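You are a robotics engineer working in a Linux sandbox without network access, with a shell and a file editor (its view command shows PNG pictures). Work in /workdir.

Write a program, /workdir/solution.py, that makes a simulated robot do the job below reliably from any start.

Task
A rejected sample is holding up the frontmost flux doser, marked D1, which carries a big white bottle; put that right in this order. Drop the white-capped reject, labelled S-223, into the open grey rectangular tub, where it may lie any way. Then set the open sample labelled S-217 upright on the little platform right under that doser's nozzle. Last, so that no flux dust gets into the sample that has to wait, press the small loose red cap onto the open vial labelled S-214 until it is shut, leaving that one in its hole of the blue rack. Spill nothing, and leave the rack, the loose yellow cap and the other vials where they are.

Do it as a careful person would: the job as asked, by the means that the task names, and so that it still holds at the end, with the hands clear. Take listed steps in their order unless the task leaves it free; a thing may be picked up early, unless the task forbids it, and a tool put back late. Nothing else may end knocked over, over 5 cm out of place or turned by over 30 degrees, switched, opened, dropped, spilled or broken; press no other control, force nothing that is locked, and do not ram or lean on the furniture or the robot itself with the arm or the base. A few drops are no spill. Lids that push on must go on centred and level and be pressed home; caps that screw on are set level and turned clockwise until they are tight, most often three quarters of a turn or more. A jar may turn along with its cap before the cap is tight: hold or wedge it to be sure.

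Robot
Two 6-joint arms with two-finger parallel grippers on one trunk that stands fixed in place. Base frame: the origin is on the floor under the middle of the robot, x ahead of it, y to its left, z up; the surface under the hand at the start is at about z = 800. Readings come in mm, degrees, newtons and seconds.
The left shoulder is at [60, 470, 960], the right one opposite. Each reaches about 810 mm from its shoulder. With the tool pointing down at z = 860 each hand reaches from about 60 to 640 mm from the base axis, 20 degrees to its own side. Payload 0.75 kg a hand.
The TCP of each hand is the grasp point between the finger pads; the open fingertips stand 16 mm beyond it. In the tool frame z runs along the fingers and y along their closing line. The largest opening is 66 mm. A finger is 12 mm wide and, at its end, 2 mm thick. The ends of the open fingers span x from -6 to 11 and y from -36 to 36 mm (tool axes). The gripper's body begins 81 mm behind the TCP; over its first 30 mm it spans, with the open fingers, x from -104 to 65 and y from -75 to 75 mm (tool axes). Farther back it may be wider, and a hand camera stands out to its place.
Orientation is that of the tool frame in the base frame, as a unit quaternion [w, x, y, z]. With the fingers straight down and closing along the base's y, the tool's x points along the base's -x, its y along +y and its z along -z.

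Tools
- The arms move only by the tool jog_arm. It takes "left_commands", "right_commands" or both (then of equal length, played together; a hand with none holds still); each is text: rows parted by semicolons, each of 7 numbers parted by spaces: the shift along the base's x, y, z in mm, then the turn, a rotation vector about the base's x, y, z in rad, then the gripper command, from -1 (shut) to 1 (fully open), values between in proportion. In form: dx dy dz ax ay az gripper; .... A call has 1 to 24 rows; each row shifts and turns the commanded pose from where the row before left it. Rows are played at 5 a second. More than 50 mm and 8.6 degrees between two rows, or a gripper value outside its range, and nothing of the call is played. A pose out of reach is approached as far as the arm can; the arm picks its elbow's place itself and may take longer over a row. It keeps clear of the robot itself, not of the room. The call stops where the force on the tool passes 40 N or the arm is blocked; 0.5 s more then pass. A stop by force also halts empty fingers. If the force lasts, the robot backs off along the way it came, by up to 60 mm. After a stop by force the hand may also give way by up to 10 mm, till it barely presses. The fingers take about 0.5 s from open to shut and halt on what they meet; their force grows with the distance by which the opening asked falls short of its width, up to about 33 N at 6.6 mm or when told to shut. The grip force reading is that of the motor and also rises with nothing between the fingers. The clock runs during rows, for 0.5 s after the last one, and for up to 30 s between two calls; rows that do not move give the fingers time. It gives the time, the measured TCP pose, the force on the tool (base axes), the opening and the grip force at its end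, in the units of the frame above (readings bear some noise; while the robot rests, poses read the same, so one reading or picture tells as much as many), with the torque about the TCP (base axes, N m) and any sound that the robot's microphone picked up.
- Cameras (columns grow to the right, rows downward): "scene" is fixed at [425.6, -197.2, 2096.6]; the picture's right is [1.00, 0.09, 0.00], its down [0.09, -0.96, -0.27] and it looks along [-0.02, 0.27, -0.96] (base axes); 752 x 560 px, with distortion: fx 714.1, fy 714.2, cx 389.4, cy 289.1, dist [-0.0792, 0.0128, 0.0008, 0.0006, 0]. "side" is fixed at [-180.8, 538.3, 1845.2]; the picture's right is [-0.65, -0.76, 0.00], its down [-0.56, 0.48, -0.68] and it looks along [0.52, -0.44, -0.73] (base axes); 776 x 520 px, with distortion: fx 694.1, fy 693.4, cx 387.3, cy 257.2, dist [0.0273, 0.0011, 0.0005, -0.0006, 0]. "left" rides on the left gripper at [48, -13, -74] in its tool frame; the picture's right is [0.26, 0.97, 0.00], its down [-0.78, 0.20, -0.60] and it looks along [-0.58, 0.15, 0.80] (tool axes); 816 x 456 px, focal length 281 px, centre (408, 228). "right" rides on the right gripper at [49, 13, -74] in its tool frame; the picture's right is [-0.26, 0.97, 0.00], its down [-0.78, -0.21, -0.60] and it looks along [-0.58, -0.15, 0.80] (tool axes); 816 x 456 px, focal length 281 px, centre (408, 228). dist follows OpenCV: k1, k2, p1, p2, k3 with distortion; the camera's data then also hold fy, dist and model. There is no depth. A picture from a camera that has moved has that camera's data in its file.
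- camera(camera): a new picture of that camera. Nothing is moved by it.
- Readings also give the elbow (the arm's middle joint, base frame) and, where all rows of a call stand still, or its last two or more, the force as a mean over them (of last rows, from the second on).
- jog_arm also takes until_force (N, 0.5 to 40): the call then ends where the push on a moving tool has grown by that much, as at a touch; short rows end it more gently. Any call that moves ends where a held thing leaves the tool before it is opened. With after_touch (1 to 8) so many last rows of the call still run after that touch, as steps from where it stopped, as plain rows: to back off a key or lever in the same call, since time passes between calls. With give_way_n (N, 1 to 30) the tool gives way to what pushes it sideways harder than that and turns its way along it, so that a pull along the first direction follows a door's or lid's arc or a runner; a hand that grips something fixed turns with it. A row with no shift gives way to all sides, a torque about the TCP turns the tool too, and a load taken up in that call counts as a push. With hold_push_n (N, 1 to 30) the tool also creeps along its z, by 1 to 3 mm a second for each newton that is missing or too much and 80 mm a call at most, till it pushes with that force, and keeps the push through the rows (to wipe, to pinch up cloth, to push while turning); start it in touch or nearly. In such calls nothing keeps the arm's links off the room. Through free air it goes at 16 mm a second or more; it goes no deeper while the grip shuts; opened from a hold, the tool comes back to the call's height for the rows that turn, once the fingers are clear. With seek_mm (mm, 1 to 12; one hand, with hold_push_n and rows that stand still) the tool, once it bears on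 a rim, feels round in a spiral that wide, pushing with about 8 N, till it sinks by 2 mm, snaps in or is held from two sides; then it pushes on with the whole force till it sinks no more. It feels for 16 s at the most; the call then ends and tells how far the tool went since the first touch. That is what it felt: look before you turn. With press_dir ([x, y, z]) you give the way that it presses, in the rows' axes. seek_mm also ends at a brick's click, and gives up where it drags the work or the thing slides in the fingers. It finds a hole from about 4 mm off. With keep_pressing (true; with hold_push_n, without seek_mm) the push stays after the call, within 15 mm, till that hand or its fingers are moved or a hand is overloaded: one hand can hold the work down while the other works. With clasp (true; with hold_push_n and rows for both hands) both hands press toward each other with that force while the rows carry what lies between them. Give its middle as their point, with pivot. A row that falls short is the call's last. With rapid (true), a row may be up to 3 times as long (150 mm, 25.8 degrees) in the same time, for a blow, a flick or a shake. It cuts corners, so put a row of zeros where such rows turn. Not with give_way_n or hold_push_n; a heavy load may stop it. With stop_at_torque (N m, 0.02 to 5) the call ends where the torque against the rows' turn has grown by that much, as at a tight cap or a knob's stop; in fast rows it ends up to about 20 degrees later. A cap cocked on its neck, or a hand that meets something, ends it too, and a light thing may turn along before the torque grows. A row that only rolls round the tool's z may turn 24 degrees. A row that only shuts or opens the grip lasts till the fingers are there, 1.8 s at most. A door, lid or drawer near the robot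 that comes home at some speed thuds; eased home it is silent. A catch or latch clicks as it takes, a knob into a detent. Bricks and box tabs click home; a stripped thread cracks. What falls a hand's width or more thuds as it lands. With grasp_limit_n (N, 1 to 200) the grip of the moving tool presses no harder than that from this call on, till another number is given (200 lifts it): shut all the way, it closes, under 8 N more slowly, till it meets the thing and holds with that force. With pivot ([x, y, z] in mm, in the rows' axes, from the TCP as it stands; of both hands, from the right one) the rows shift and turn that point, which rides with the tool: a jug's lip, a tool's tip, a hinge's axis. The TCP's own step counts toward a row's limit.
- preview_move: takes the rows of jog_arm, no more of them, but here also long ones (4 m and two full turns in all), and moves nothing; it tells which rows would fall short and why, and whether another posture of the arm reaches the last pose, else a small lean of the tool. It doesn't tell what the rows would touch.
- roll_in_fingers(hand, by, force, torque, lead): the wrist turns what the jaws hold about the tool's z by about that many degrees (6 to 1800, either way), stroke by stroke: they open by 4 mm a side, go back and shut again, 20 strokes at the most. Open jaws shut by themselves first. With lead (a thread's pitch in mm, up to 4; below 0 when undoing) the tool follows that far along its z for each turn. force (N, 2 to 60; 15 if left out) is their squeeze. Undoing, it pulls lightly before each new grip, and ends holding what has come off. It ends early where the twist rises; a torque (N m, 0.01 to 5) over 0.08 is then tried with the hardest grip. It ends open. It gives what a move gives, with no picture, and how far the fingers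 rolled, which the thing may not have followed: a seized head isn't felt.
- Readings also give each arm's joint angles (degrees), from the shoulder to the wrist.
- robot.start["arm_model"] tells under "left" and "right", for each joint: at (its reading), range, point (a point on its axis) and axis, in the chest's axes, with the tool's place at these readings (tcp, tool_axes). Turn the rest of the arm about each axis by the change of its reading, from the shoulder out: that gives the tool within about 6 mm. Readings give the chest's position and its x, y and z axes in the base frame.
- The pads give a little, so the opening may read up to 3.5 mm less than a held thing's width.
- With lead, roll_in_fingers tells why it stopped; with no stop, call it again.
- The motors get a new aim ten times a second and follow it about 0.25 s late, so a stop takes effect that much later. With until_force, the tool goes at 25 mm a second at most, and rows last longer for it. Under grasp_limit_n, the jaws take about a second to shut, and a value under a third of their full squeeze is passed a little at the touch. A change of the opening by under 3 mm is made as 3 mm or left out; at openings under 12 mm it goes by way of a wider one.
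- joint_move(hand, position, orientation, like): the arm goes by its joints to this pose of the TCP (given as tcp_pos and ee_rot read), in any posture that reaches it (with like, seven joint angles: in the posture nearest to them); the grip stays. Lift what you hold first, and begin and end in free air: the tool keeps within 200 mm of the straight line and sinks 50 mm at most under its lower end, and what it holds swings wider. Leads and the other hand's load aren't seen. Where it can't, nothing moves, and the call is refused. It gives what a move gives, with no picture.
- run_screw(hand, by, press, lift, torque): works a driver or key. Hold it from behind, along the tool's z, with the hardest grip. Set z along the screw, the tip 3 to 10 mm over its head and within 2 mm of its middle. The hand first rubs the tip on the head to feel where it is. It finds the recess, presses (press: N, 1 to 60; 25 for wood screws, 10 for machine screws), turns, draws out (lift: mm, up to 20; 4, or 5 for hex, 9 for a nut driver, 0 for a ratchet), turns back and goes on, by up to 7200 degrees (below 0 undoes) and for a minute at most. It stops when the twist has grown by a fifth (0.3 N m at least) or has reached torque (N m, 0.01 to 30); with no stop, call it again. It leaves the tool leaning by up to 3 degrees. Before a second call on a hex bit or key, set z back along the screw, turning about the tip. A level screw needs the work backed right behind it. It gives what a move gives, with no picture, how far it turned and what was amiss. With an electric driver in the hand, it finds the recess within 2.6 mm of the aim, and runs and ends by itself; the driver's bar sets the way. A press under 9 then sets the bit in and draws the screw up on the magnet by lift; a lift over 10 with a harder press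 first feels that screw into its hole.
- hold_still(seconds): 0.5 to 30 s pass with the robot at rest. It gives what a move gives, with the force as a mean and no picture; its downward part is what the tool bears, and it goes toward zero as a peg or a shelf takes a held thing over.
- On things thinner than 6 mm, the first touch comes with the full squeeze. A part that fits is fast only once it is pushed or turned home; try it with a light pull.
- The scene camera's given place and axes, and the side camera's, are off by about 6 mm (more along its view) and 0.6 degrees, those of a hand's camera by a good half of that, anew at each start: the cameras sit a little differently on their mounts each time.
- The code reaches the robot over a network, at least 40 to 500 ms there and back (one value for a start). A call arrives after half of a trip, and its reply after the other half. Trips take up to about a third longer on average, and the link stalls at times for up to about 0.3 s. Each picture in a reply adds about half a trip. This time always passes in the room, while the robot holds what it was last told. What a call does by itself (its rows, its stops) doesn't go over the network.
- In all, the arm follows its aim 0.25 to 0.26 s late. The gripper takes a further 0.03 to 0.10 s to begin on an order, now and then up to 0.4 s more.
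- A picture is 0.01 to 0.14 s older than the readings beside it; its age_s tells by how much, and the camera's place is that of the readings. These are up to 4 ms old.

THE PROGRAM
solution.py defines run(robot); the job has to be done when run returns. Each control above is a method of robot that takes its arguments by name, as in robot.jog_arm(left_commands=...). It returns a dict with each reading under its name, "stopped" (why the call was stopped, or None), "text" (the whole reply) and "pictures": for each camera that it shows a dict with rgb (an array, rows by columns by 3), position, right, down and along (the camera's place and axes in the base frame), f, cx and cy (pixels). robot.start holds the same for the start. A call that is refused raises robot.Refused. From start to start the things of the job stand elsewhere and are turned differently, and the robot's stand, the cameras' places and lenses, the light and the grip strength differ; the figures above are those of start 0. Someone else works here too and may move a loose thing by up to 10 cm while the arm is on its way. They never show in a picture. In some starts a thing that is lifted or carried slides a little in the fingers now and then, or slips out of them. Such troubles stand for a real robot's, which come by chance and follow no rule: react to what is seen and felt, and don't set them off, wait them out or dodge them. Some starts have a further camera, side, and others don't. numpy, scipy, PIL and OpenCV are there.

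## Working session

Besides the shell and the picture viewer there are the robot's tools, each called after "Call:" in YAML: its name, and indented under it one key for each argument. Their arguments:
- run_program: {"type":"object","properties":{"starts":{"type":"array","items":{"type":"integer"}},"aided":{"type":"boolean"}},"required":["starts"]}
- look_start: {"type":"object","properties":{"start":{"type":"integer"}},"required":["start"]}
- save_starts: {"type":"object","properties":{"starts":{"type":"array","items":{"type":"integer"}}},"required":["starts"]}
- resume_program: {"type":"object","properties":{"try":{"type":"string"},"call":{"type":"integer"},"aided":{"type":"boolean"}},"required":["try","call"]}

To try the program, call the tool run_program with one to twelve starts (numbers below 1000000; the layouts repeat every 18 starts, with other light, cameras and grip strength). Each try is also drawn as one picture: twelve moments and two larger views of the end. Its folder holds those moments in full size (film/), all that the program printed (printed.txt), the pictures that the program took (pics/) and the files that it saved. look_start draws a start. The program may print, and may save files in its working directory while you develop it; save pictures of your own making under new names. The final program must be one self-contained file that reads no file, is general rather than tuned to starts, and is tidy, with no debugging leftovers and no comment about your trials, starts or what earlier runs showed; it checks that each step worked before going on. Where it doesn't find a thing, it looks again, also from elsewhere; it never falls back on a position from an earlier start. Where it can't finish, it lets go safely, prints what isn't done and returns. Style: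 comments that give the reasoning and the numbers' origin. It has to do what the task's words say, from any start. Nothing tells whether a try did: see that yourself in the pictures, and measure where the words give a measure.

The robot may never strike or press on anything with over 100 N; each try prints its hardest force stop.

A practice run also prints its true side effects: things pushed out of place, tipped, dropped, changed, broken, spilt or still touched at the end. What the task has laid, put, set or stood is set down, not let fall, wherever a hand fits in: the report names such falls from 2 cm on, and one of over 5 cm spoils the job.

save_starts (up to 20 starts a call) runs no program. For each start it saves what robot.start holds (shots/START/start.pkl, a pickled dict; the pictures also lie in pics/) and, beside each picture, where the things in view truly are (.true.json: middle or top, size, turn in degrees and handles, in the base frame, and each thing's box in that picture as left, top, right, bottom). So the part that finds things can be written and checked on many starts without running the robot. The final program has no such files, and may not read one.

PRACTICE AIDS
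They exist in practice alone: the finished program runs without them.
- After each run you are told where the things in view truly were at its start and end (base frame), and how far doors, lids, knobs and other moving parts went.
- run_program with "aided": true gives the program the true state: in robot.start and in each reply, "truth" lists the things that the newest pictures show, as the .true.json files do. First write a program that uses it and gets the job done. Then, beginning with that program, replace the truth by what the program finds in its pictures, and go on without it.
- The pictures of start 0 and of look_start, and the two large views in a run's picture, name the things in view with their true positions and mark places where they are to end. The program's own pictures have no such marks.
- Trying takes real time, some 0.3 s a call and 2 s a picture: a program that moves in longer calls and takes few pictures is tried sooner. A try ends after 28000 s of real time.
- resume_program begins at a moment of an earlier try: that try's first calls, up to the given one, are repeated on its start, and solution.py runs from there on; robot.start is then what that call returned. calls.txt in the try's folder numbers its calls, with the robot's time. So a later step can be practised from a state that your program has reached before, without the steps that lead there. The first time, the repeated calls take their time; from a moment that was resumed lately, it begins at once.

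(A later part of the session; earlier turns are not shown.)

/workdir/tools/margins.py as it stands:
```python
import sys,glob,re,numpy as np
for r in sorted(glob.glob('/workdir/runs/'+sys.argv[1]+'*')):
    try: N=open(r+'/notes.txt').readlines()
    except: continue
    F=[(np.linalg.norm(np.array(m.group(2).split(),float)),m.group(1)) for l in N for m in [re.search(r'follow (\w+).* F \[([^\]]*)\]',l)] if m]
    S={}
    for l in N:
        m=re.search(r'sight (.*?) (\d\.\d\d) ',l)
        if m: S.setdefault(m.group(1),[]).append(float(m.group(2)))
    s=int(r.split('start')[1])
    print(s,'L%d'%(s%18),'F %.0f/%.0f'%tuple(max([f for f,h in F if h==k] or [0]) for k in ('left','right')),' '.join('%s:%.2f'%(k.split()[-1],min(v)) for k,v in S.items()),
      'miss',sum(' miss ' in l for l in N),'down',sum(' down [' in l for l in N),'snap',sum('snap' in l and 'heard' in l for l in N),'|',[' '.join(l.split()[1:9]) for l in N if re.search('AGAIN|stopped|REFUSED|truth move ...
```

Call:
run_program:
  starts: [330000,331001,332002,333003,334004,335005,336006,337007,338008,339009,340010,341011]

```text
start 330000: the program ran to its end; ended at 6 s after 3 calls; force stops 0; side effects: none; picture: runs/048_start330000/film.png
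truly, at the start (base frame, mm): rejected sample vial middle [706.0, 320.0, 1026.0], turned -90.0 degrees; reject tub middle [413.0, 68.0, 856.0], turned 31.0 degrees; sample vial middle [323.0, 181.0, 831.0], turned 127.0 degrees; first doser stand top [706.0, 320.0, 995.0], turned -90.0 degrees; sample vial middle [430.0, -172.0, 835.0], turned -90.0 degrees; front mixer clamp middle [471.0, 434.0, 1268.0], turned to 0.0 degrees (shut 0.0, open 155.0); front mixer cup middle [481.0, 433.0, 1206.0], turned to 0.0 degrees (shut 0.0, open 360.0); flux bottle middle [706.0, 320.0, 1431.0], turned -90.0 degrees; dosing cap middle [706.0, 320.0, 1286.0], turned -90.0 degrees; jar lid middle [444.0, -475.0, 859.0], turned -90.0 degrees; jar lid middle [444.0, -390.0, 859.0], turned -90.0 degrees; limestone jar middle [444.0, -475.0, 831.0], turned -90.0 degrees; iron ore jar middle [444.0, -390.0, 831.0], turned -90.0 degrees; vial cap middle [430.0, -256.0, 865.0], turned -90.0 degrees; vial cap middle [350.0, -300.0, 804.0], turned -90.0 degrees; dosed sample vial middle [430.0, -256.0, 835.0], turned -90.0 degrees
truly, at the end (base frame, mm): rejected sample vial middle [706.0, 320.0, 1026.0], turned -90.0 degrees; reject tub middle [413.0, 68.0, 856.0], turned 31.0 degrees; sample vial middle [323.0, 181.0, 831.0], turned 127.0 degrees; first doser stand top [706.0, 320.0, 995.0], turned -90.0 degrees; sample vial middle [430.0, -172.0, 835.0], turned -90.0 degrees; front mixer clamp middle [471.0, 434.0, 1268.0], turned to 0.0 degrees (shut 0.0, open 155.0); front mixer cup middle [481.0, 433.0, 1206.0], turned to 0.0 degrees (shut 0.0, open 360.0); flux bottle middle [706.0, 320.0, 1431.0], turned -90.0 degrees; dosing cap middle [706.0, 320.0, 1286.0], turned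 -90.0 degrees; jar lid middle [444.0, -475.0, 859.0], turned -90.0 degrees; jar lid middle [444.0, -390.0, 859.0], turned -90.0 degrees; limestone jar middle [444.0, -475.0, 831.0], turned -90.0 degrees; iron ore jar middle [444.0, -390.0, 831.0], turned -90.0 degrees; flux bottle middle [855.0, 310.0, 1431.0], turned -90.0 degrees; vial cap middle [350.0, -300.0, 804.0], turned -90.0 degrees; sponge middle [459.0, -650.0, 816.0]
truly, parts that move: front mixer clamp turns from 0 (shut) to 155 (open) degrees: 0 at the start, 0 to 0 on the way, 0 at the end; front mixer cup turns from 0 (shut) to 360 (open) degrees: 0 at the start, 0 to 0 on the way, 0 at the end
Stopped: the left arm finds no free way. Not done: drop S-223 into the tub; set S-217 under D1's nozzle; shut S-214 with the red cap.
The left arm stays where it is: the left arm finds no free way.

start 331001: the program ran to its end; ended at 246 s after 100 calls; force stops 0; side effects: none; picture: runs/048_start331001/film.png
truly, at the start (base frame, mm): rejected sample vial middle [706.0, 220.0, 1026.0], turned -90.0 degrees; reject tub middle [297.0, -37.0, 856.0], turned 2.0 degrees; sample vial middle [360.0, 84.0, 831.0], turned 149.0 degrees; first doser stand top [706.0, 220.0, 995.0], turned -90.0 degrees; sample vial middle [471.0, -272.0, 835.0], turned -90.0 degrees; front mixer cup middle [481.0, 333.0, 1206.0], turned to 0.0 degrees (shut 0.0, open 360.0); front clamp shoe middle [471.0, 353.0, 1273.0], slid to -0.0 (shut 0.0, open 4.0); front mixer clamp middle [471.0, 334.0, 1268.0], turned to 0.0 degrees (shut 0.0, open 155.0); vial cap middle [350.0, -170.0, 804.0], turned -90.0 degrees; vial cap middle [471.0, -356.0, 865.0], turned -90.0 degrees; rear mixer button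 middle [529.0, -174.0, 856.0], slid to -0.0 (shut 0.0, open 4.0); front mixer button middle [529.0, -126.0, 856.0], slid to -0.0 (shut 0.0, open 4.0); dose button middle [529.0, -78.0, 856.0], slid to -0.0 (shut 0.0, open 4.0); blank vial middle [513.0, -272.0, 835.0], turned -90.0 degrees; dosed sample vial middle [471.0, -356.0, 835.0], turned -90.0 degrees
truly, at the end (base frame, mm): rejected sample vial middle [295.0, -49.0, 835.0], turned 156.0 degrees; reject tub middle [297.0, -37.0, 856.0], turned 2.0 degrees; sample vial middle [703.0, 220.0, 1026.0], turned -93.0 degrees; first doser stand top [706.0, 220.0, 995.0], turned -90.0 degrees; sample vial middle [471.0, -272.0, 835.0], turned -90.0 degrees; front clamp shoe middle [471.0, 353.0, 1273.0], slid to -0.0 (shut 0.0, open 4.0); front mixer cup middle [481.0, 333.0, 1206.0], turned to 0.0 degrees (shut 0.0, open 360.0); front mixer clamp middle [471.0, 334.0, 1268.0], turned to 0.0 degrees (shut 0.0, open 155.0); vial cap middle [350.0, -400.0, 804.0], turned -90.0 degrees; jar lid middle [485.0, -490.0, 859.0], turned -90.0 degrees; jar lid middle [485.0, -575.0, 859.0], turned -90.0 degrees; vial cap middle [471.0, -356.0, 865.0], turned -90.0 degrees; iron ore jar middle [485.0, -490.0, 831.0], turned -90.0 degrees; limestone jar middle [485.0, -575.0, 831.0], turned -90.0 degrees; dosed sample vial middle [471.0, -356.0, 835.0], turned -90.0 degrees; vial cap middle [471.0, -272.0, 865.0], turned -136.0 degrees
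truly, parts that move: front mixer cup turns from 0 (shut) to 360 (open) degrees: 0 at the start, 0 to 0 on the way, 0 at the end; front clamp shoe slides from 0 (shut) to 4 (open) mm: -0 at the start, -0 to -0 on the way, -0 at the end; front mixer clamp turns from 0 (shut) to 155 (open) degrees: 0 at the start, 0 to 0 on the way, 0 at the end; rear mixer button slides from 0 (shut) to 4 (open) mm: -0 at the start, -0 to -0 on the way, -0 at the end; front mixer button slides from 0 (shut) to 4 (open) mm: -0 at the start, -0 to -0 on the way, -0 at the end; dose button slides from 0 (shut) to 4 (open) mm: -0 at the start, -0 to -0 on the way, -0 at the end; reset switch turns from 0 (shut) to 60 (open) degrees: 60 at the start, 60 to 60 on the way, 60 at the end; extraction switch turns from 0 (shut) to 60 (open) degrees: 60 at the start, 60 to 60 on the way, 60 at the end
Done.

start 332002: the program ran to its end; ended at 199 s after 102 calls; force stops 0; side effects: none; picture: runs/048_start332002/film.png
truly, at the start (base frame, mm): rejected sample vial middle [756.0, 370.0, 1026.0], turned -90.0 degrees; reject tub middle [406.0, 71.0, 856.0], turned 27.0 degrees; sample vial middle [382.0, 166.0, 831.0], turned 128.0 degrees; first doser stand top [756.0, 370.0, 995.0], turned -90.0 degrees; sample vial middle [480.0, -122.0, 835.0], turned -90.0 degrees; front mixer cup middle [532.0, 483.0, 1206.0], turned to 0.0 degrees (shut 0.0, open 360.0); front mixer clamp middle [521.0, 484.0, 1268.0], turned to 0.0 degrees (shut 0.0, open 155.0); front clamp shoe middle [521.0, 503.0, 1273.0], slid to -0.0 (shut 0.0, open 4.0); jar lid middle [494.0, -425.0, 859.0], turned -90.0 degrees; jar lid middle [494.0, -340.0, 859.0], turned -90.0 degrees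; limestone jar middle [494.0, -425.0, 831.0], turned -90.0 degrees; iron ore jar middle [494.0, -340.0, 831.0], turned -90.0 degrees; sponge middle [509.0, -600.0, 816.0]; vial cap middle [400.0, -250.0, 804.0], turned -90.0 degrees; reset switch middle [571.0, 328.0, 860.0], turned to 60.0 degrees (shut 0.0, open 60.0); vial cap middle [480.0, -206.0, 865.0], turned -90.0 degrees
truly, at the end (base frame, mm): rejected sample vial middle [408.0, 71.0, 835.0], turned -123.0 degrees; reject tub middle [406.0, 71.0, 856.0], turned 27.0 degrees; sample vial middle [755.0, 368.0, 1026.0], turned -129.0 degrees; first doser stand top [756.0, 370.0, 995.0], turned -90.0 degrees; sample vial middle [479.0, -121.0, 835.0], turned -90.0 degrees; front mixer cup middle [532.0, 483.0, 1206.0], turned to 0.0 degrees (shut 0.0, open 360.0); front mixer clamp middle [521.0, 484.0, 1268.0], turned to 0.0 degrees (shut 0.0, open 155.0); front clamp shoe middle [521.0, 503.0, 1273.0], slid to -0.0 (shut 0.0, open 4.0); jar lid middle [494.0, -425.0, 859.0], turned -90.0 degrees; limestone jar middle [494.0, -425.0, 831.0], turned -90.0 degrees; jar lid middle [494.0, -340.0, 859.0], turned -90.0 degrees; sponge middle [509.0, -600.0, 816.0]
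truly, parts that move: front mixer cup turns from 0 (shut) to 360 (open) degrees: 0 at the start, 0 to 0 on the way, 0 at the end; front mixer clamp turns from 0 (shut) to 155 (open) degrees: 0 at the start, 0 to 0 on the way, 0 at the end; front clamp shoe slides from 0 (shut) to 4 (open) mm: -0 at the start, -0 to -0 on the way, -0 at the end; reset switch turns from 0 (shut) to 60 (open) degrees: 60 at the start, 60 to 60 on the way, 60 at the end; main switch turns from 0 (shut) to 90 (open) degrees: 90 at the start, 90 to 90 on the way, 90 at the end; extraction switch turns from 0 (shut) to 60 (open) degrees: 60 at the start, 60 to 60 on the way, 60 at the end; doser dial turns from 0 (shut) to 135 (open) degrees: 0 at the start, 0 to 0 on the way, 0 at the end; grams dial turns from 0 (shut) to 100 (open) degrees: 0 at the start, 0 to 0 on the way, 0 at the end
Done.

start 333003: the program ran to its end; ended at 275 s after 139 calls; force stops 0; side effects: none; picture: runs/048_start333003/film.png
truly, at the start (base frame, mm): rejected sample vial middle [706.0, 220.0, 1026.0], turned -90.0 degrees; reject tub middle [350.0, -71.0, 856.0], turned -57.0 degrees; sample vial middle [401.0, 72.0, 831.0], turned -36.0 degrees; first doser stand top [706.0, 220.0, 995.0], turned -90.0 degrees; sample vial middle [546.0, -272.0, 835.0], turned -90.0 degrees; front mixer cup middle [482.0, 333.0, 1206.0], turned to 0.0 degrees (shut 0.0, open 360.0); front mixer clamp middle [471.0, 334.0, 1268.0], turned to 0.0 degrees (shut 0.0, open 155.0); vial cap middle [350.0, -170.0, 804.0], turned -90.0 degrees; rear mixer button middle [529.0, -174.0, 856.0], slid to -0.0 (shut 0.0, open 4.0); front mixer button middle [529.0, -126.0, 856.0], slid to -0.0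 (shut 0.0, open 4.0); dose button middle [529.0, -78.0, 856.0], slid to -0.0 (shut 0.0, open 4.0)
truly, at the end (base frame, mm): rejected sample vial middle [351.0, -69.0, 835.0], turned 161.0 degrees; reject tub middle [350.0, -71.0, 856.0], turned -57.0 degrees; sample vial middle [704.0, 218.0, 1026.0], turned 5.0 degrees; first doser stand top [706.0, 220.0, 995.0], turned -90.0 degrees; sample vial middle [545.0, -271.0, 835.0], turned -90.0 degrees; front mixer cup middle [482.0, 333.0, 1206.0], turned to 0.0 degrees (shut 0.0, open 360.0); front mixer clamp middle [471.0, 334.0, 1268.0], turned to 0.0 degrees (shut 0.0, open 155.0); vial cap middle [350.0, -400.0, 804.0], turned -90.0 degrees; jar lid middle [560.0, -490.0, 859.0], turned -90.0 degrees
truly, parts that move: front mixer cup turns from 0 (shut) to 360 (open) degrees: 0 at the start, 0 to 0 on the way, 0 at the end; front mixer clamp turns from 0 (shut) to 155 (open) degrees: 0 at the start, 0 to 0 on the way, 0 at the end; rear mixer button slides from 0 (shut) to 4 (open) mm: -0 at the start, -0 to -0 on the way, -0 at the end; front mixer button slides from 0 (shut) to 4 (open) mm: -0 at the start, -0 to -0 on the way, -0 at the end; dose button slides from 0 (shut) to 4 (open) mm: -0 at the start, -0 to -0 on the way, -0 at the end; main switch turns from 0 (shut) to 90 (open) degrees: 90 at the start, 90 to 90 on the way, 90 at the end; reset switch turns from 0 (shut) to 60 (open) degrees: 60 at the start, 60 to 60 on the way, 60 at the end; extraction switch turns from 0 (shut) to 60 (open) degrees: 60 at the start, 60 to 60 on the way, 60 at the end
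Done.

start 334004: the program ran to its end; ended at 250 s after 100 calls; force stops 0; side effects: none; picture: runs/048_start334004/film.png
truly, at the start (base frame, mm): rejected sample vial middle [706.0, 220.0, 1026.0], turned -90.0 degrees; reject tub middle [274.0, -103.0, 856.0], turned -4.0 degrees; sample vial middle [372.0, 17.0, 831.0], turned -88.0 degrees; first doser stand top [706.0, 220.0, 995.0], turned -90.0 degrees; sample vial middle [431.0, -272.0, 835.0], turned -90.0 degrees; front mixer cup middle [482.0, 333.0, 1206.0], turned to 0.0 degrees (shut 0.0, open 360.0); front clamp shoe middle [471.0, 353.0, 1273.0], slid to -0.0 (shut 0.0, open 4.0); front mixer clamp middle [471.0, 334.0, 1268.0], turned to 0.0 degrees (shut 0.0, open 155.0); vial cap middle [431.0, -356.0, 865.0], turned -90.0 degrees; vial cap middle [350.0, -170.0, 804.0], turned -90.0 degrees; blank vial middle [473.0, -272.0, 835.0], turned -90.0 degrees; dosed sample vial middle [431.0, -356.0, 835.0], turned -90.0 degrees; blank vial middle [473.0, -314.0, 835.0], turned -90.0 degrees; rear mixer button middle [529.0, -174.0, 856.0], slid to -0.0 (shut 0.0, open 4.0); small vial rack middle [452.0, -335.0, 821.0], turned -90.0 degrees; front mixer button middle [529.0, -126.0, 856.0], slid to -0.0 (shut 0.0, open 4.0)
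truly, at the end (base frame, mm): rejected sample vial middle [277.0, -105.0, 835.0], turned 146.0 degrees; reject tub middle [274.0, -103.0, 856.0], turned -4.0 degrees; sample vial middle [705.0, 217.0, 1026.0], turned 10.0 degrees; first doser stand top [706.0, 220.0, 995.0], turned -90.0 degrees; sample vial middle [431.0, -271.0, 835.0], turned -90.0 degrees; front clamp shoe middle [471.0, 353.0, 1273.0], slid to -0.0 (shut 0.0, open 4.0); front mixer cup middle [482.0, 333.0, 1206.0], turned to 0.0 degrees (shut 0.0, open 360.0); front mixer clamp middle [471.0, 334.0, 1268.0], turned to 0.0 degrees (shut 0.0, open 155.0); jar lid middle [445.0, -490.0, 859.0], turned -90.0 degrees; jar lid middle [445.0, -575.0, 859.0], turned -90.0 degrees; vial cap middle [350.0, -400.0, 804.0], turned -90.0 degrees; vial cap middle [431.0, -356.0, 865.0], turned -90.0 degrees; iron ore jar middle [445.0, -490.0, 831.0], turned -90.0 degrees; limestone jar middle [445.0, -575.0, 831.0], turned -90.0 degrees; dosed sample vial middle [431.0, -356.0, 835.0], turned -90.0 degrees; vial cap middle [431.0, -271.0, 865.0], turned -135.0 degrees
truly, parts that move: front mixer cup turns from 0 (shut) to 360 (open) degrees: 0 at the start, 0 to 0 on the way, 0 at the end; front clamp shoe slides from 0 (shut) to 4 (open) mm: -0 at the start, -0 to -0 on the way, -0 at the end; front mixer clamp turns from 0 (shut) to 155 (open) degrees: 0 at the start, 0 to 0 on the way, 0 at the end; rear mixer button slides from 0 (shut) to 4 (open) mm: -0 at the start, -0 to -0 on the way, -0 at the end; front mixer button slides from 0 (shut) to 4 (open) mm: -0 at the start, -0 to -0 on the way, -0 at the end; reset switch turns from 0 (shut) to 60 (open) degrees: 60 at the start, 60 to 60 on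 the way, 60 at the end; main switch turns from 0 (shut) to 90 (open) degrees: 90 at the start, 90 to 90 on the way, 90 at the end; extraction switch turns from 0 (shut) to 60 (open) degrees: 60 at the start, 60 to 60 on the way, 60 at the end
Done.

start 335005: the program ran to its end; ended at 293 s after 127 calls; force stops 0; side effects: none; picture: runs/048_start335005/film.png
truly, at the start (base frame, mm): rejected sample vial middle [706.0, 220.0, 1026.0], turned -90.0 degrees; reject tub middle [308.0, 85.0, 856.0], turned 179.0 degrees; sample vial middle [426.0, 106.0, 831.0], turned 147.0 degrees; first doser stand top [706.0, 220.0, 995.0], turned -90.0 degrees; sample vial middle [463.0, -272.0, 835.0], turned -90.0 degrees; front mixer cup middle [482.0, 333.0, 1206.0], turned to 0.0 degrees (shut 0.0, open 360.0); front mixer clamp middle [471.0, 334.0, 1268.0], turned to 0.0 degrees (shut 0.0, open 155.0); vial cap middle [350.0, -170.0, 804.0], turned -90.0 degrees; vial cap middle [463.0, -356.0, 865.0], turned -90.0 degrees; rear mixer button middle [529.0, -174.0, 856.0], slid to -0.0 (shut 0.0, open 4.0); front mixer button middle [529.0, -126.0, 856.0], slid to -0.0 (shut 0.0, open 4.0); blank vial middle [505.0, -272.0, 835.0], turned -90.0 degrees; dose button middle [529.0, -78.0, 856.0], slid to -0.0 (shut 0.0, open 4.0); dosed sample vial middle [463.0, -356.0, 835.0], turned -90.0 degrees; blank vial middle [505.0, -314.0, 835.0], turned -90.0 degrees
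truly, at the end (base frame, mm): rejected sample vial middle [310.0, 84.0, 835.0], turned -127.0 degrees; reject tub middle [308.0, 85.0, 856.0], turned 179.0 degrees; sample vial middle [707.0, 222.0, 1026.0], turned -174.0 degrees; first doser stand top [706.0, 220.0, 995.0], turned -90.0 degrees; sample vial middle [464.0, -271.0, 835.0], turned -90.0 degrees; front mixer cup middle [482.0, 333.0, 1206.0], turned to 0.0 degrees (shut 0.0, open 360.0); front mixer clamp middle [471.0, 334.0, 1268.0], turned to 0.0 degrees (shut 0.0, open 155.0); jar lid middle [477.0, -490.0, 859.0], turned -90.0 degrees; vial cap middle [350.0, -400.0, 804.0], turned -90.0 degrees; jar lid middle [477.0, -575.0, 859.0], turned -90.0 degrees; vial cap middle [463.0, -356.0, 865.0], turned -90.0 degrees; iron ore jar middle [477.0, -490.0, 831.0], turned -90.0 degrees; limestone jar middle [477.0, -575.0, 831.0], turned -90.0 degrees; dosed sample vial middle [463.0, -356.0, 835.0], turned -90.0 degrees; vial cap middle [464.0, -271.0, 865.0], turned -44.0 degrees; small vial rack middle [484.0, -335.0, 821.0], turned -90.0 degrees
truly, parts that move: front mixer cup turns from 0 (shut) to 360 (open) degrees: 0 at the start, 0 to 0 on the way, 0 at the end; front mixer clamp turns from 0 (shut) to 155 (open) degrees: 0 at the start, 0 to 0 on the way, 0 at the end; rear mixer button slides from 0 (shut) to 4 (open) mm: -0 at the start, -0 to -0 on the way, -0 at the end; front mixer button slides from 0 (shut) to 4 (open) mm: -0 at the start, -0 to -0 on the way, -0 at the end; dose button slides from 0 (shut) to 4 (open) mm: -0 at the start, -0 to -0 on the way, -0 at the end; reset switch turns from 0 (shut) to 60 (open) degrees: 60 at the start, 60 to 60 on the way, 60 at the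 end; extraction switch turns from 0 (shut) to 60 (open) degrees: 60 at the start, 60 to 60 on the way, 60 at the end; main switch turns from 0 (shut) to 90 (open) degrees: 90 at the start, 90 to 90 on the way, 90 at the end
Done.

start 336006: the program ran to its end; ended at 213 s after 105 calls; force stops 0; side effects: none; picture: runs/048_start336006/film.png
truly, at the start (base frame, mm): rejected sample vial middle [706.0, 320.0, 1026.0], turned -90.0 degrees; reject tub middle [361.0, 139.0, 856.0], turned 121.0 degrees; sample vial middle [330.0, 223.0, 831.0], turned -90.0 degrees; first doser stand top [706.0, 320.0, 995.0], turned -90.0 degrees; sample vial middle [501.0, -139.0, 835.0], turned -90.0 degrees; front mixer clamp middle [471.0, 434.0, 1268.0], turned to 0.0 degrees (shut 0.0, open 155.0); front mixer cup middle [481.0, 433.0, 1206.0], turned to 0.0 degrees (shut 0.0, open 360.0); jar lid middle [515.0, -442.0, 859.0], turned -90.0 degrees; jar lid middle [515.0, -357.0, 859.0], turned -90.0 degrees; vial cap middle [350.0, -300.0, 804.0], turned -90.0 degrees; limestone jar middle [515.0, -442.0, 831.0], turned -90.0 degrees; iron ore jar middle [515.0, -357.0, 831.0], turned -90.0 degrees; vial cap middle [501.0, -223.0, 865.0], turned -90.0 degrees; sponge middle [530.0, -617.0, 816.0]
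truly, at the end (base frame, mm): rejected sample vial middle [362.0, 139.0, 835.0], turned -122.0 degrees; reject tub middle [361.0, 139.0, 856.0], turned 121.0 degrees; sample vial middle [707.0, 320.0, 1026.0], turned -4.0 degrees; first doser stand top [706.0, 320.0, 995.0], turned -90.0 degrees; sample vial middle [502.0, -137.0, 835.0], turned -89.0 degrees; front mixer cup middle [481.0, 433.0, 1206.0], turned to 0.0 degrees (shut 0.0, open 360.0); front mixer clamp middle [471.0, 434.0, 1268.0], turned to 0.0 degrees (shut 0.0, open 155.0); jar lid middle [515.0, -442.0, 859.0], turned -90.0 degrees; vial cap middle [350.0, -300.0, 804.0], turned -90.0 degrees; jar lid middle [515.0, -357.0, 859.0], turned -90.0 degrees; limestone jar middle [515.0, -442.0, 831.0], turned -90.0 degrees
truly, parts that move: front mixer clamp turns from 0 (shut) to 155 (open) degrees: 0 at the start, 0 to 0 on the way, 0 at the end; front mixer cup turns from 0 (shut) to 360 (open) degrees: 0 at the start, 0 to 0 on the way, 0 at the end; main switch turns from 0 (shut) to 90 (open) degrees: 90 at the start, 90 to 90 on the way, 90 at the end; reset switch turns from 0 (shut) to 60 (open) degrees: 60 at the start, 60 to 60 on the way, 60 at the end; extraction switch turns from 0 (shut) to 60 (open) degrees: 60 at the start, 60 to 60 on the way, 60 at the end; doser dial turns from 0 (shut) to 135 (open) degrees: 0 at the start, 0 to 0 on the way, 0 at the end; grams dial turns from 0 (shut) to 100 (open) degrees: 0 at the start, 0 to 0 on the way, 0 at the end; dose button slides from 0 (shut) to 4 (open) mm: -0 at the start, -0 to -0 on the way, -0 at the end
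Done.

start 337007: the program ran to its end; ended at 205 s after 97 calls; force stops 0; side effects: none; picture: runs/048_start337007/film.png
truly, at the start (base frame, mm): rejected sample vial middle [706.0, 370.0, 1026.0], turned -90.0 degrees; reject tub middle [447.0, 64.0, 856.0], turned 91.0 degrees; sample vial middle [374.0, 229.0, 831.0], turned 14.0 degrees; first doser stand top [706.0, 370.0, 995.0], turned -90.0 degrees; sample vial middle [435.0, -122.0, 835.0], turned -90.0 degrees; front mixer clamp middle [471.0, 484.0, 1268.0], turned to 0.0 degrees (shut 0.0, open 155.0); front mixer cup middle [481.0, 483.0, 1206.0], turned to 0.0 degrees (shut 0.0, open 360.0); jar lid middle [449.0, -425.0, 859.0], turned -90.0 degrees; jar lid middle [449.0, -340.0, 859.0], turned -90.0 degrees; limestone jar middle [449.0, -425.0, 831.0], turned -90.0 degrees; iron ore jar middle [449.0, -340.0, 831.0], turned -90.0 degrees; sponge middle [464.0, -600.0, 816.0]; sample spoon middle [484.0, -515.0, 807.0], turned 0.0 degrees; vial cap middle [435.0, -206.0, 865.0], turned -90.0 degrees; vial cap middle [350.0, -250.0, 804.0], turned -90.0 degrees; porcelain crucible middle [574.0, -450.0, 820.0], turned -90.0 degrees
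truly, at the end (base frame, mm): rejected sample vial middle [448.0, 67.0, 835.0], turned 156.0 degrees; reject tub middle [447.0, 64.0, 856.0], turned 91.0 degrees; sample vial middle [706.0, 370.0, 1026.0], turned 8.0 degrees; first doser stand top [706.0, 370.0, 995.0], turned -90.0 degrees; sample vial middle [435.0, -122.0, 835.0], turned -90.0 degrees; front mixer cup middle [481.0, 483.0, 1206.0], turned to 0.0 degrees (shut 0.0, open 360.0); front mixer clamp middle [471.0, 484.0, 1268.0], turned to 0.0 degrees (shut 0.0, open 155.0); jar lid middle [449.0, -425.0, 859.0], turned -90.0 degrees; limestone jar middle [449.0, -425.0, 831.0], turned -90.0 degrees; jar lid middle [449.0, -340.0, 859.0], turned -90.0 degrees; sponge middle [464.0, -600.0, 816.0]; iron ore jar middle [449.0, -340.0, 831.0], turned -90.0 degrees; sample spoon middle [484.0, -515.0, 807.0], turned 0.0 degrees; reset switch middle [521.0, 328.0, 860.0], turned to 60.0 degrees (shut 0.0, open 60.0)
truly, parts that move: front mixer clamp turns from 0 (shut) to 155 (open) degrees: 0 at the start, 0 to 0 on the way, 0 at the end; front mixer cup turns from 0 (shut) to 360 (open) degrees: 0 at the start, 0 to 0 on the way, 0 at the end; reset switch turns from 0 (shut) to 60 (open) degrees: 60 at the start, 60 to 60 on the way, 60 at the end; main switch turns from 0 (shut) to 90 (open) degrees: 90 at the start, 90 to 90 on the way, 90 at the end; extraction switch turns from 0 (shut) to 60 (open) degrees: 60 at the start, 60 to 60 on the way, 60 at the end; doser dial turns from 0 (shut) to 135 (open) degrees: 0 at the start, 0 to 0 on the way, 0 at the end; grams dial turns from 0 (shut) to 100 (open) degrees: 0 at the start, 0 to 0 on the way, 0 at the end; dose button slides from 0 (shut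) to 4 (open) mm: -0 at the start, -0 to -0 on the way, -0 at the end
Done.

start 338008: the program ran to its end; ended at 257 s after 114 calls; force stops 0; side effects: none; picture: runs/048_start338008/film.png
truly, at the start (base frame, mm): rejected sample vial middle [706.0, 270.0, 1026.0], turned -90.0 degrees; reject tub middle [444.0, -81.0, 856.0], turned -91.0 degrees; sample vial middle [354.0, 138.0, 831.0], turned -134.0 degrees; first doser stand top [706.0, 270.0, 995.0], turned -90.0 degrees; sample vial middle [473.0, -222.0, 835.0], turned -90.0 degrees; front mixer cup middle [481.0, 383.0, 1206.0], turned to 0.0 degrees (shut 0.0, open 360.0); front clamp shoe middle [471.0, 403.0, 1273.0], slid to -0.0 (shut 0.0, open 4.0); front mixer clamp middle [471.0, 384.0, 1268.0], turned to 0.0 degrees (shut 0.0, open 155.0); jar lid middle [487.0, -440.0, 859.0], turned -90.0 degrees; jar lid middle [487.0, -525.0, 859.0], turned -90.0 degrees; vial cap middle [350.0, -350.0, 804.0], turned -90.0 degrees; vial cap middle [473.0, -306.0, 865.0], turned -90.0 degrees; iron ore jar middle [487.0, -440.0, 831.0], turned -90.0 degrees; limestone jar middle [487.0, -525.0, 831.0], turned -90.0 degrees; dosed sample vial middle [473.0, -306.0, 835.0], turned -90.0 degrees; small vial rack middle [494.0, -285.0, 821.0], turned -90.0 degrees
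truly, at the end (base frame, mm): rejected sample vial middle [445.0, -82.0, 835.0], turned 170.0 degrees; reject tub middle [444.0, -81.0, 856.0], turned -91.0 degrees; sample vial middle [705.0, 269.0, 1026.0], turned -25.0 degrees; first doser stand top [706.0, 270.0, 995.0], turned -90.0 degrees; sample vial middle [473.0, -221.0, 835.0], turned -90.0 degrees; front mixer cup middle [481.0, 383.0, 1206.0], turned to 0.0 degrees (shut 0.0, open 360.0); front clamp shoe middle [471.0, 403.0, 1273.0], slid to -0.0 (shut 0.0, open 4.0); front mixer clamp middle [471.0, 384.0, 1268.0], turned to 0.0 degrees (shut 0.0, open 155.0); jar lid middle [487.0, -525.0, 859.0], turned -90.0 degrees; jar lid middle [487.0, -440.0, 859.0], turned -90.0 degrees; vial cap middle [350.0, -350.0, 804.0], turned -90.0 degrees; limestone jar middle [487.0, -525.0, 831.0], turned -90.0 degrees; iron ore jar middle [487.0, -440.0, 831.0], turned -90.0 degrees; vial cap middle [473.0, -306.0, 865.0], turned -90.0 degrees
truly, parts that move: front mixer cup turns from 0 (shut) to 360 (open) degrees: 0 at the start, 0 to 0 on the way, 0 at the end; front clamp shoe slides from 0 (shut) to 4 (open) mm: -0 at the start, -0 to -0 on the way, -0 at the end; front mixer clamp turns from 0 (shut) to 155 (open) degrees: 0 at the start, 0 to 0 on the way, 0 at the end; main switch turns from 0 (shut) to 90 (open) degrees: 90 at the start, 90 to 90 on the way, 90 at the end; reset switch turns from 0 (shut) to 60 (open) degrees: 60 at the start, 60 to 60 on the way, 60 at the end; extraction switch turns from 0 (shut) to 60 (open) degrees: 60 at the start, 60 to 60 on the way, 60 at the end; doser dial turns from 0 (shut) to 135 (open) degrees: 0 at the start, 0 to 0 on the way, 0 at the end; grams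 dial turns from 0 (shut) to 100 (open) degrees: 0 at the start, 0 to 0 on the way, 0 at the end
Done.

start 339009: the program ran to its end; ended at 211 s after 103 calls; force stops 0; side effects: none; picture: runs/048_start339009/film.png
truly, at the start (base frame, mm): rejected sample vial middle [706.0, 320.0, 1026.0], turned -90.0 degrees; reject tub middle [360.0, 1.0, 856.0], turned -179.0 degrees; sample vial middle [287.0, 85.0, 831.0], turned 75.0 degrees; first doser stand top [706.0, 320.0, 995.0], turned -90.0 degrees; sample vial middle [555.0, -172.0, 835.0], turned -90.0 degrees; front mixer cup middle [481.0, 433.0, 1206.0], turned to 0.0 degrees (shut 0.0, open 360.0); front mixer clamp middle [471.0, 434.0, 1268.0], turned to 0.0 degrees (shut 0.0, open 155.0); front clamp shoe middle [471.0, 453.0, 1273.0], slid to -0.0 (shut 0.0, open 4.0); vial cap middle [350.0, -300.0, 804.0], turned -90.0 degrees; jar lid middle [569.0, -475.0, 859.0], turned -90.0 degrees; jar lid middle [569.0, -390.0, 859.0], turned -90.0 degrees; reset switch middle [521.0, 278.0, 860.0], turned to 60.0 degrees (shut 0.0, open 60.0); limestone jar middle [569.0, -475.0, 831.0], turned -90.0 degrees; iron ore jar middle [569.0, -390.0, 831.0], turned -90.0 degrees; vial cap middle [555.0, -256.0, 865.0], turned -90.0 degrees; vial cap middle [706.0, 320.0, 1056.0], turned -90.0 degrees
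truly, at the end (base frame, mm): rejected sample vial middle [362.0, 3.0, 835.0], turned 166.0 degrees; reject tub middle [360.0, 1.0, 856.0], turned -179.0 degrees; sample vial middle [704.0, 319.0, 1026.0], turned -166.0 degrees; first doser stand top [706.0, 320.0, 995.0], turned -90.0 degrees; sample vial middle [554.0, -172.0, 835.0], turned -90.0 degrees; front mixer cup middle [481.0, 433.0, 1206.0], turned to 0.0 degrees (shut 0.0, open 360.0); front clamp shoe middle [471.0, 453.0, 1273.0], slid to -0.0 (shut 0.0, open 4.0); front mixer clamp middle [471.0, 434.0, 1268.0], turned to 0.0 degrees (shut 0.0, open 155.0); vial cap middle [350.0, -300.0, 804.0], turned -90.0 degrees; jar lid middle [569.0, -475.0, 859.0], turned -90.0 degrees
truly, parts that move: front mixer cup turns from 0 (shut) to 360 (open) degrees: 0 at the start, 0 to 0 on the way, 0 at the end; front mixer clamp turns from 0 (shut) to 155 (open) degrees: 0 at the start, 0 to 0 on the way, 0 at the end; front clamp shoe slides from 0 (shut) to 4 (open) mm: -0 at the start, -0 to -0 on the way, -0 at the end; reset switch turns from 0 (shut) to 60 (open) degrees: 60 at the start, 60 to 60 on the way, 60 at the end; main switch turns from 0 (shut) to 90 (open) degrees: 90 at the start, 90 to 90 on the way, 90 at the end; extraction switch turns from 0 (shut) to 60 (open) degrees: 60 at the start, 60 to 60 on the way, 60 at the end; doser dial turns from 0 (shut) to 135 (open) degrees: 0 at the start, 0 to 0 on the way, 0 at the end; grams dial turns from 0 (shut) to 100 (open) degrees: 0 at the start, 0 to 0 on the way, 0 at the end
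Done.

start 340010: the program ran to its end; ended at 207 s after 105 calls; force stops 0; side effects: none; picture: runs/048_start340010/film.png
truly, at the start (base frame, mm): rejected sample vial middle [706.0, 320.0, 1026.0], turned -90.0 degrees; reject tub middle [267.0, 64.0, 856.0], turned 127.0 degrees; sample vial middle [430.0, 193.0, 831.0], turned -99.0 degrees; first doser stand top [706.0, 320.0, 995.0], turned -90.0 degrees; sample vial middle [471.0, -172.0, 835.0], turned -90.0 degrees; front mixer cup middle [481.0, 433.0, 1206.0], turned to 0.0 degrees (shut 0.0, open 360.0); front mixer clamp middle [471.0, 434.0, 1268.0], turned to 0.0 degrees (shut 0.0, open 155.0); front clamp shoe middle [471.0, 453.0, 1273.0], slid to -0.0 (shut 0.0, open 4.0); jar lid middle [485.0, -475.0, 859.0], turned -90.0 degrees; jar lid middle [485.0, -390.0, 859.0], turned -90.0 degrees; limestone jar middle [485.0, -475.0, 831.0], turned -90.0 degrees; iron ore jar middle [485.0, -390.0, 831.0], turned -90.0 degrees; vial cap middle [350.0, -300.0, 804.0], turned -90.0 degrees; vial cap middle [471.0, -256.0, 865.0], turned -90.0 degrees; reset switch middle [521.0, 278.0, 860.0], turned to 60.0 degrees (shut 0.0, open 60.0); dosed sample vial middle [471.0, -256.0, 835.0], turned -90.0 degrees
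truly, at the end (base frame, mm): rejected sample vial middle [273.0, 63.0, 820.0], turned -115.0 degrees; reject tub middle [267.0, 64.0, 856.0], turned 127.0 degrees; sample vial middle [704.0, 320.0, 1026.0], turned -82.0 degrees; first doser stand top [706.0, 320.0, 995.0], turned -90.0 degrees; sample vial middle [471.0, -172.0, 835.0], turned -90.0 degrees; front mixer cup middle [481.0, 433.0, 1206.0], turned to 0.0 degrees (shut 0.0, open 360.0); front clamp shoe middle [471.0, 453.0, 1273.0], slid to -0.0 (shut 0.0, open 4.0); front mixer clamp middle [471.0, 434.0, 1268.0], turned to 0.0 degrees (shut 0.0, open 155.0); jar lid middle [485.0, -475.0, 859.0], turned -90.0 degrees; jar lid middle [485.0, -390.0, 859.0], turned -90.0 degrees; limestone jar middle [485.0, -475.0, 831.0], turned -90.0 degrees; iron ore jar middle [485.0, -390.0, 831.0], turned -90.0 degrees; vial cap middle [350.0, -300.0, 804.0], turned -90.0 degrees; sponge middle [500.0, -650.0, 816.0]
truly, parts that move: front mixer cup turns from 0 (shut) to 360 (open) degrees: 0 at the start, 0 to 0 on the way, 0 at the end; front mixer clamp turns from 0 (shut) to 155 (open) degrees: 0 at the start, 0 to 0 on the way, 0 at the end; front clamp shoe slides from 0 (shut) to 4 (open) mm: -0 at the start, -0 to -0 on the way, -0 at the end; reset switch turns from 0 (shut) to 60 (open) degrees: 60 at the start, 60 to 60 on the way, 60 at the end; main switch turns from 0 (shut) to 90 (open) degrees: 90 at the start, 90 to 90 on the way, 90 at the end; extraction switch turns from 0 (shut) to 60 (open) degrees: 60 at the start, 60 to 60 on the way, 60 at the end; doser dial turns from 0 (shut) to 135 (open) degrees: 0 at the start, 0 to 0 on the way, 0 at the end; grams dial turns from 0 (shut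) to 100 (open) degrees: 0 at the start, 0 to 0 on the way, 0 at the end
Done.

start 341011: the program ran to its end; ended at 345 s after 159 calls; force stops 2, the hardest at 40 N; side effects: none; picture: runs/048_start341011/film.png
truly, at the start (base frame, mm): rejected sample vial middle [706.0, 420.0, 1026.0], turned -90.0 degrees; reject tub middle [363.0, 189.0, 856.0], turned -55.0 degrees; sample vial middle [464.0, 293.0, 831.0], turned 20.0 degrees; first doser stand top [706.0, 420.0, 995.0], turned -90.0 degrees; sample vial middle [562.0, -72.0, 835.0], turned -90.0 degrees; front clamp shoe middle [471.0, 553.0, 1273.0], slid to -0.0 (shut 0.0, open 4.0); front mixer clamp middle [471.0, 534.0, 1268.0], turned to 0.0 degrees (shut 0.0, open 155.0); front mixer cup middle [481.0, 533.0, 1206.0], turned to 0.0 degrees (shut 0.0, open 360.0); jar lid middle [576.0, -375.0, 859.0], turned -90.0 degrees; limestone jar middle [576.0, -375.0, 831.0], turned -90.0 degrees; jar lid middle [576.0, -290.0, 859.0], turned -90.0 degrees; vial cap middle [350.0, -200.0, 804.0], turned -90.0 degrees
truly, at the end (base frame, mm): rejected sample vial middle [372.0, 190.0, 835.0], turned -119.0 degrees; reject tub middle [363.0, 189.0, 856.0], turned -55.0 degrees; sample vial middle [706.0, 421.0, 1026.0], turned 123.0 degrees; first doser stand top [706.0, 420.0, 995.0], turned -90.0 degrees; sample vial middle [561.0, -72.0, 835.0], turned -92.0 degrees; front mixer cup middle [481.0, 533.0, 1206.0], turned to 0.0 degrees (shut 0.0, open 360.0); front mixer clamp middle [471.0, 534.0, 1268.0], turned to 0.0 degrees (shut 0.0, open 155.0); front clamp shoe middle [471.0, 553.0, 1273.0], slid to -0.0 (shut 0.0, open 4.0); reset switch middle [521.0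, 378.0, 860.0], turned to 60.0 degrees (shut 0.0, open 60.0)
truly, parts that move: front clamp shoe slides from 0 (shut) to 4 (open) mm: -0 at the start, -0 to -0 on the way, -0 at the end; front mixer clamp turns from 0 (shut) to 155 (open) degrees: 0 at the start, 0 to 0 on the way, 0 at the end; front mixer cup turns from 0 (shut) to 360 (open) degrees: 0 at the start, 0 to 0 on the way, 0 at the end; reset switch turns from 0 (shut) to 60 (open) degrees: 60 at the start, 60 to 60 on the way, 60 at the end; main switch turns from 0 (shut) to 90 (open) degrees: 90 at the start, 90 to 90 on the way, 90 at the end; extraction switch turns from 0 (shut) to 60 (open) degrees: 60 at the start, 60 to 60 on the way, 60 at the end; doser dial turns from 0 (shut) to 135 (open) degrees: 0 at the start, 0 to 0 on the way, 0 at the end; grams dial turns from 0 (shut) to 100 (open) degrees: 0 at the start, 0 to 0 on the way, 0 at the end
Stopped: S-214 is out of reach. Not done: shut S-214 with the red cap.
```

```bash
cd /workdir && cat runs/048_start330000/notes.txt | cut -c1-200; echo; grep -vE "picture|turn|fingers|trim|  fix" runs/048_start341011/notes.txt | tail -75 | cut -c1-190; python3 tools/margins.py 048
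```

```text
  0     fingers left 0.93 [-8.8  2.4  8.9]
  0     fingers right 0.88 [2.4 4.4 0.6]
  6     follow right [ 230. -520. 1150.    0.   90.] err [ 2.1 -0.7  0.8] F [10.7 -1.6  8.9] gap 65.90

212     follow right [391.6   7.7 898.5  48.6  64.7] err [-3.2  1.9  2. ] F [-2.7 -2.9 -9.7] gap 35.40
212     OUTLIER [-0.3  1.4 -0.5]
212   watch 0.85 slid 0.7 [ 1.   0.9 -1.7]
215     follow right [433.9 -15.4 909.6  37.1  64.3] err [-1.5  0.8  0.7] F [-11.7 -15.2  -2.1] gap 35.40
215   watch 0.80 slid 1.1 [ 1.4 -0.1 -2.1]
218     follow right [476.1 -38.5 920.6  25.6  64. ] err [ 0.7 -0.5 -0.3] F [-13.2 -17.   -1.9] gap 35.40
218   watch 0.83 slid 1.1 [ 0.1 -1.1 -0.9]
220     follow right [519.7 -53.3 925.8  35.2  63.9] err [ 0.8  0.5 -1.4] F [-18.5 -17.6  -2.9] gap 35.40
222     follow right [562.6 -67.7 931.3  44.7  64. ] err [ 0.8 -1.1 -0.2] F [-25.1 -17.6  -4.5] gap 35.40
222   sight S-214 0.96 [ 3.1 -0.8 -0.2] reach 17
225     follow right [562.6 -67.7 911.3  44.7  64. ] err [ 0.9 -0.5  1.5] F [-0.3 -1.1  5.2] gap 35.40
225   sight S-214 0.71 [-0.2 -0.2  0.5] reach 7
225   gauge 0.81 top [-0.2 -1.1  3. ] lean -1.08
225     held [ 7.5 -0.5 11.8] 64.29
225   cap gauge 
228     follow right [562.2 -67.1 894.6  44.7  64.3] err [0.6 1.7 0.1] F [2.4 2.2 5.1] gap 35.40
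236  settled  
238     follow right [562.2 -67.1 887.6  44.7  64.3] err [-0.7  0.8  0.2] F [5.7 4.4 6.3] gap 35.20
238  down [-0.7  0.9  0.2]  
242     follow right [562.2 -67.1 912.6  44.7  64.3] err [-1.   0.1  1.8] F [-4.5 -4.3 -9.4] gap 44.20
242   cap lies 0.77 [-3.  -0.6  5.2] 
247     follow right [556.8 -70.9 891.5  44.7  64.3] err [-0.3  1.  -1.1] F [25.9 20.5 -0.3] gap 50.20
250     follow right [556.8 -70.9 880.5  44.7  64.3] err [-0.5  0.3 -1.3] F [6.3 4.4 5.8] gap 50.20
253 AGAIN the cap lies askew 50.20 35.50
257     follow right [561.8 -68.2 939.   44.7  64.3] err [ 0.5 -0.6 -1.5] F [-24.1 -19.   -5.5] gap 35.50
264     follow right [ 286.5 -520.  1150.     0.    64.3] err [-1.   1.7  2.1] F [ 3.9  1.7 -8.8] gap 35.50
264 survey: missing [] tub [362.7 191.7 912. ] 125.00 sample [390.6 343.  862. ] cap [351.2  33.9 807.8] waiting [559.8 -68.1 866. ]
264 rack plan 38.67 [557.8 -70.2 877.4  44.7  64.3]
264   watch 0.42 slid -5.5 [-7.9 -1.7 10.2]
269     follow right [ 308.1 -481.  1133.3    3.9   64.2] err [-4.2 -0.1  3.8] F [-1.1 -1.7  8. ] gap 35.50
269   watch 0.48 slid -5.2 [-6.6  2.3  9.3]
272     follow right [ 330.8 -443.7 1114.5    7.6   64.2] err [0.4 0.3 0.6] F [-1.1 -2.8  8.2] gap 35.50
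272   watch 0.46 slid -4.6 [-5.   1.6  7.7]
274     follow right [ 353.5 -406.3 1095.8   11.3   64.2] err [-0.2  0.   2.2] F [-4.1 -1.6  0.5] gap 35.50
274   watch 0.53 slid -3.4 [ 2.6 -0.6  1.7]
277     follow right [ 376.2 -369.  1077.    15.    64.2] err [-2.2  0.2 -3.8] F [-10.8  -5.   -6.8] gap 35.50
277   watch 0.42 slid -4.5 [ 3.2 -0.7  2.4]
279     follow right [ 398.9 -331.6 1058.2   18.7   64.2] err [ 0.2  0.5 -1.8] F [-11.9  -6.3  -5.3] gap 35.50
279   watch 0.45 slid -5.4 [-1.2 -1.8  6.2]
282     follow right [ 421.6 -294.3 1039.5   22.4   64.2] err [-0.7  0.1 -1.4] F [-11.5  -7.8  -5.3] gap 35.50
282   watch 0.45 slid -5.6 [ 3.  -0.4  3.8]
284     follow right [ 444.2 -257.  1020.7   26.1   64.2] err [-0.8  0.  -0.9] F [-12.6  -8.6  -3.5] gap 35.50
284   watch 0.53 slid -5.5 [-9.4  0.2 11. ]
287     follow right [ 466.9 -219.6 1001.9   29.8   64.2] err [-0.6  1.3  0.3] F [-12.5  -7.8  -2.2] gap 35.40
287   watch 0.60 slid -5.1 [-2.7  0.2  6.6]
290     follow right [ 489.6 -182.3  983.2   33.5   64.2] err [ 0.3 -0.9 -0.9] F [-15.3 -10.8  -3.9] gap 35.40
290   watch 0.65 slid -4.6 [-7.7 -0.7  9.2]
292     follow right [ 512.3 -144.9  964.4   37.3   64.3] err [ 0.9 -1.1 -1.4] F [-15.4 -12.6  -4.4] gap 35.40
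292   watch 0.49 slid -5.3 [-8.7 -1.  10.4]
295     follow right [ 535.  -107.6  945.6   41.    64.3] err [ 1.9  1.9 -1.5] F [-19.  -15.7  -4.5] gap 35.40
297     follow right [557.7 -70.2 926.8  44.7  64.3] err [ 0.7  0.6 -1.9] F [-24.  -19.9  -4.3] gap 35.40
297   sight S-214 0.97 [ 0.9  0.7 -0.4] reach 21
300     follow right [557.7 -70.2 906.8  44.7  64.3] err [ 0.4 -1.9  0.7] F [-1.   1.2  5.2] gap 35.40
300   sight S-214 0.81 [-0.6 -0.8  0.4] reach 7
300   gauge 0.73 top [-3.3 -1.   0.5] lean -8.55
300     held [-2.  -0.8  8.3] 72.82
300   cap gauge 
303     follow right [556.1 -70.6 888.1  44.7  72.8] err [-0.  -0.5 -0.6] F [-27.2 -23.8  -3.2] gap 35.40
303  settled  
306     follow right [556.1 -70.6 881.1  44.7  72.8] err [ 0.1  1.3 -2.9] F [11.6  8.2  7.8] gap 35.40
306  down [ 0.1  1.4 -2.8]  
308     follow right [556.  -71.5 890.1  44.7  72.8] err [ 0.5 -0.7 -0.4] F [14.7 13.7 -4.4] gap 35.40
309 stopped stopped in row 2 (right hand): the force on the tool passed its limit at 40 N (the readings are from after the stop); the commanded pose is now the measured one []
309 AGAIN stopped in row 2 (right hand): the force on the tool passed its limit at 40 N (the readings are from after the stop); the commanded pose is now the measured one 50.20 35.40
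313 stopped stopped in row 4 (right hand): the force on the tool passed its limit at 40 N (the readings are from after the stop); the commanded pose is now the measured one []
313     follow right [557.7 -70.2 926.8  44.7  64.3] err [ -0.8  -5.5 -20.5] F [ 1.5  1.6 -0.7] gap 35.40
313 AGAIN stopped in row 4 (right hand): the force on the tool passed its limit at 40 N (the readings are from after the stop); the commanded pose is now the measured one 50.20 35.40
322     follow right [ 268.4 -520.  1150.     0.    72.8] err [1.3 0.4 0.4] F [ 1.9 -0.4 -9. ] gap 35.40
322 survey: missing [] tub [362.7 191.7 912. ] 125.00 sample [390.6 343.  862. ] cap [351.2  33.9 807.8] waiting [560.2 -68.5 866. ]
322 rack plan -56.54 [559.9 -68.8 877.6  44.7  72.8]
322 set down [ 261.4 -133.9  815.1    0.    72.8]
329     follow right [ 261.4 -133.9  840.1    0.    72.8] err [0.1 0.4 0.7] F [ -4.9 -14.    2.8] gap 35.40
333     follow right [ 261.4 -133.9  807.1    0.    72.8] err [ 0.3  2.7 11.2] F [-5.9 -1.1 34.5] gap 35.40
340     follow right [ 261.4 -133.9  870.1    0.    72.8] err [-0.8  0.7 -1.3] F [ -0.9  -0.7 -11.2] gap 56.30
345     follow right [ 230. -520. 1150.    0.   90.] err [-2.1 -2.4  1.3] F [ -5.8   3.9 -13.3] gap 56.30
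330000 L6 F 0/14  miss 0 down 0 snap 0 | []
331001 L17 F 33/15 D1:0.60 tub:0.86 S-217:0.92 rack:0.97 cap:1.00 S-214:0.72 miss 3 down 1 snap 1 | []
332002 L10 F 31/21 D1:0.42 tub:0.68 S-217:0.94 rack:0.94 cap:0.98 S-214:0.73 miss 4 down 1 snap 1 | []
333003 L3 F 34/18 D1:0.54 tub:0.60 S-217:0.84 rack:0.82 cap:0.98 S-214:0.75 miss 3 down 2 snap 1 | ['AGAIN the cap lies askew 49.60 35.40']
334004 L14 F 32/17 D1:0.63 tub:0.87 S-217:0.91 rack:0.92 cap:1.00 S-214:0.68 miss 3 down 1 snap 1 | []
335005 L7 F 33/18 D1:0.42 tub:0.53 S-217:0.94 rack:0.91 cap:1.00 S-214:0.69 miss 3 down 2 snap 1 | []
336006 L0 F 24/19 D1:0.44 tub:0.74 S-217:0.95 rack:0.75 cap:1.00 S-214:0.73 miss 3 down 1 snap 1 | []
337007 L11 F 24/16 D1:0.58 tub:0.69 S-217:0.57 rack:0.81 cap:1.00 S-214:0.72 miss 3 down 1 snap 1 | []
338008 L4 F 26/18 D1:0.40 tub:0.69 S-217:0.91 rack:1.00 cap:1.00 S-214:0.74 miss 4 down 3 snap 1 | []
339009 L15 F 29/21 D1:0.60 tub:0.72 S-217:0.81 rack:0.94 cap:1.00 S-214:0.68 miss 3 down 1 snap 1 | []
340010 L8 F 24/18 D1:0.56 tub:0.64 S-217:0.46 rack:0.72 cap:1.00 S-214:0.74 miss 3 down 1 snap 1 | ['AGAIN the tub is not seen under the']
341011 L1 F 22/36 D1:0.65 tub:0.77 S-217:0.70 rack:0.92 cap:1.00 S-214:0.71 miss 3 down 4 snap 0 | ['AGAIN the cap lies askew 50.20 35.50', 'stopped stopped in row 2 (right hand): the', 'AGAIN stopped in row 2 (right hand): the', 'stopped stopped in row 4 (right hand): the', 'AGAIN stopped in row 4 (right hand): the']
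```

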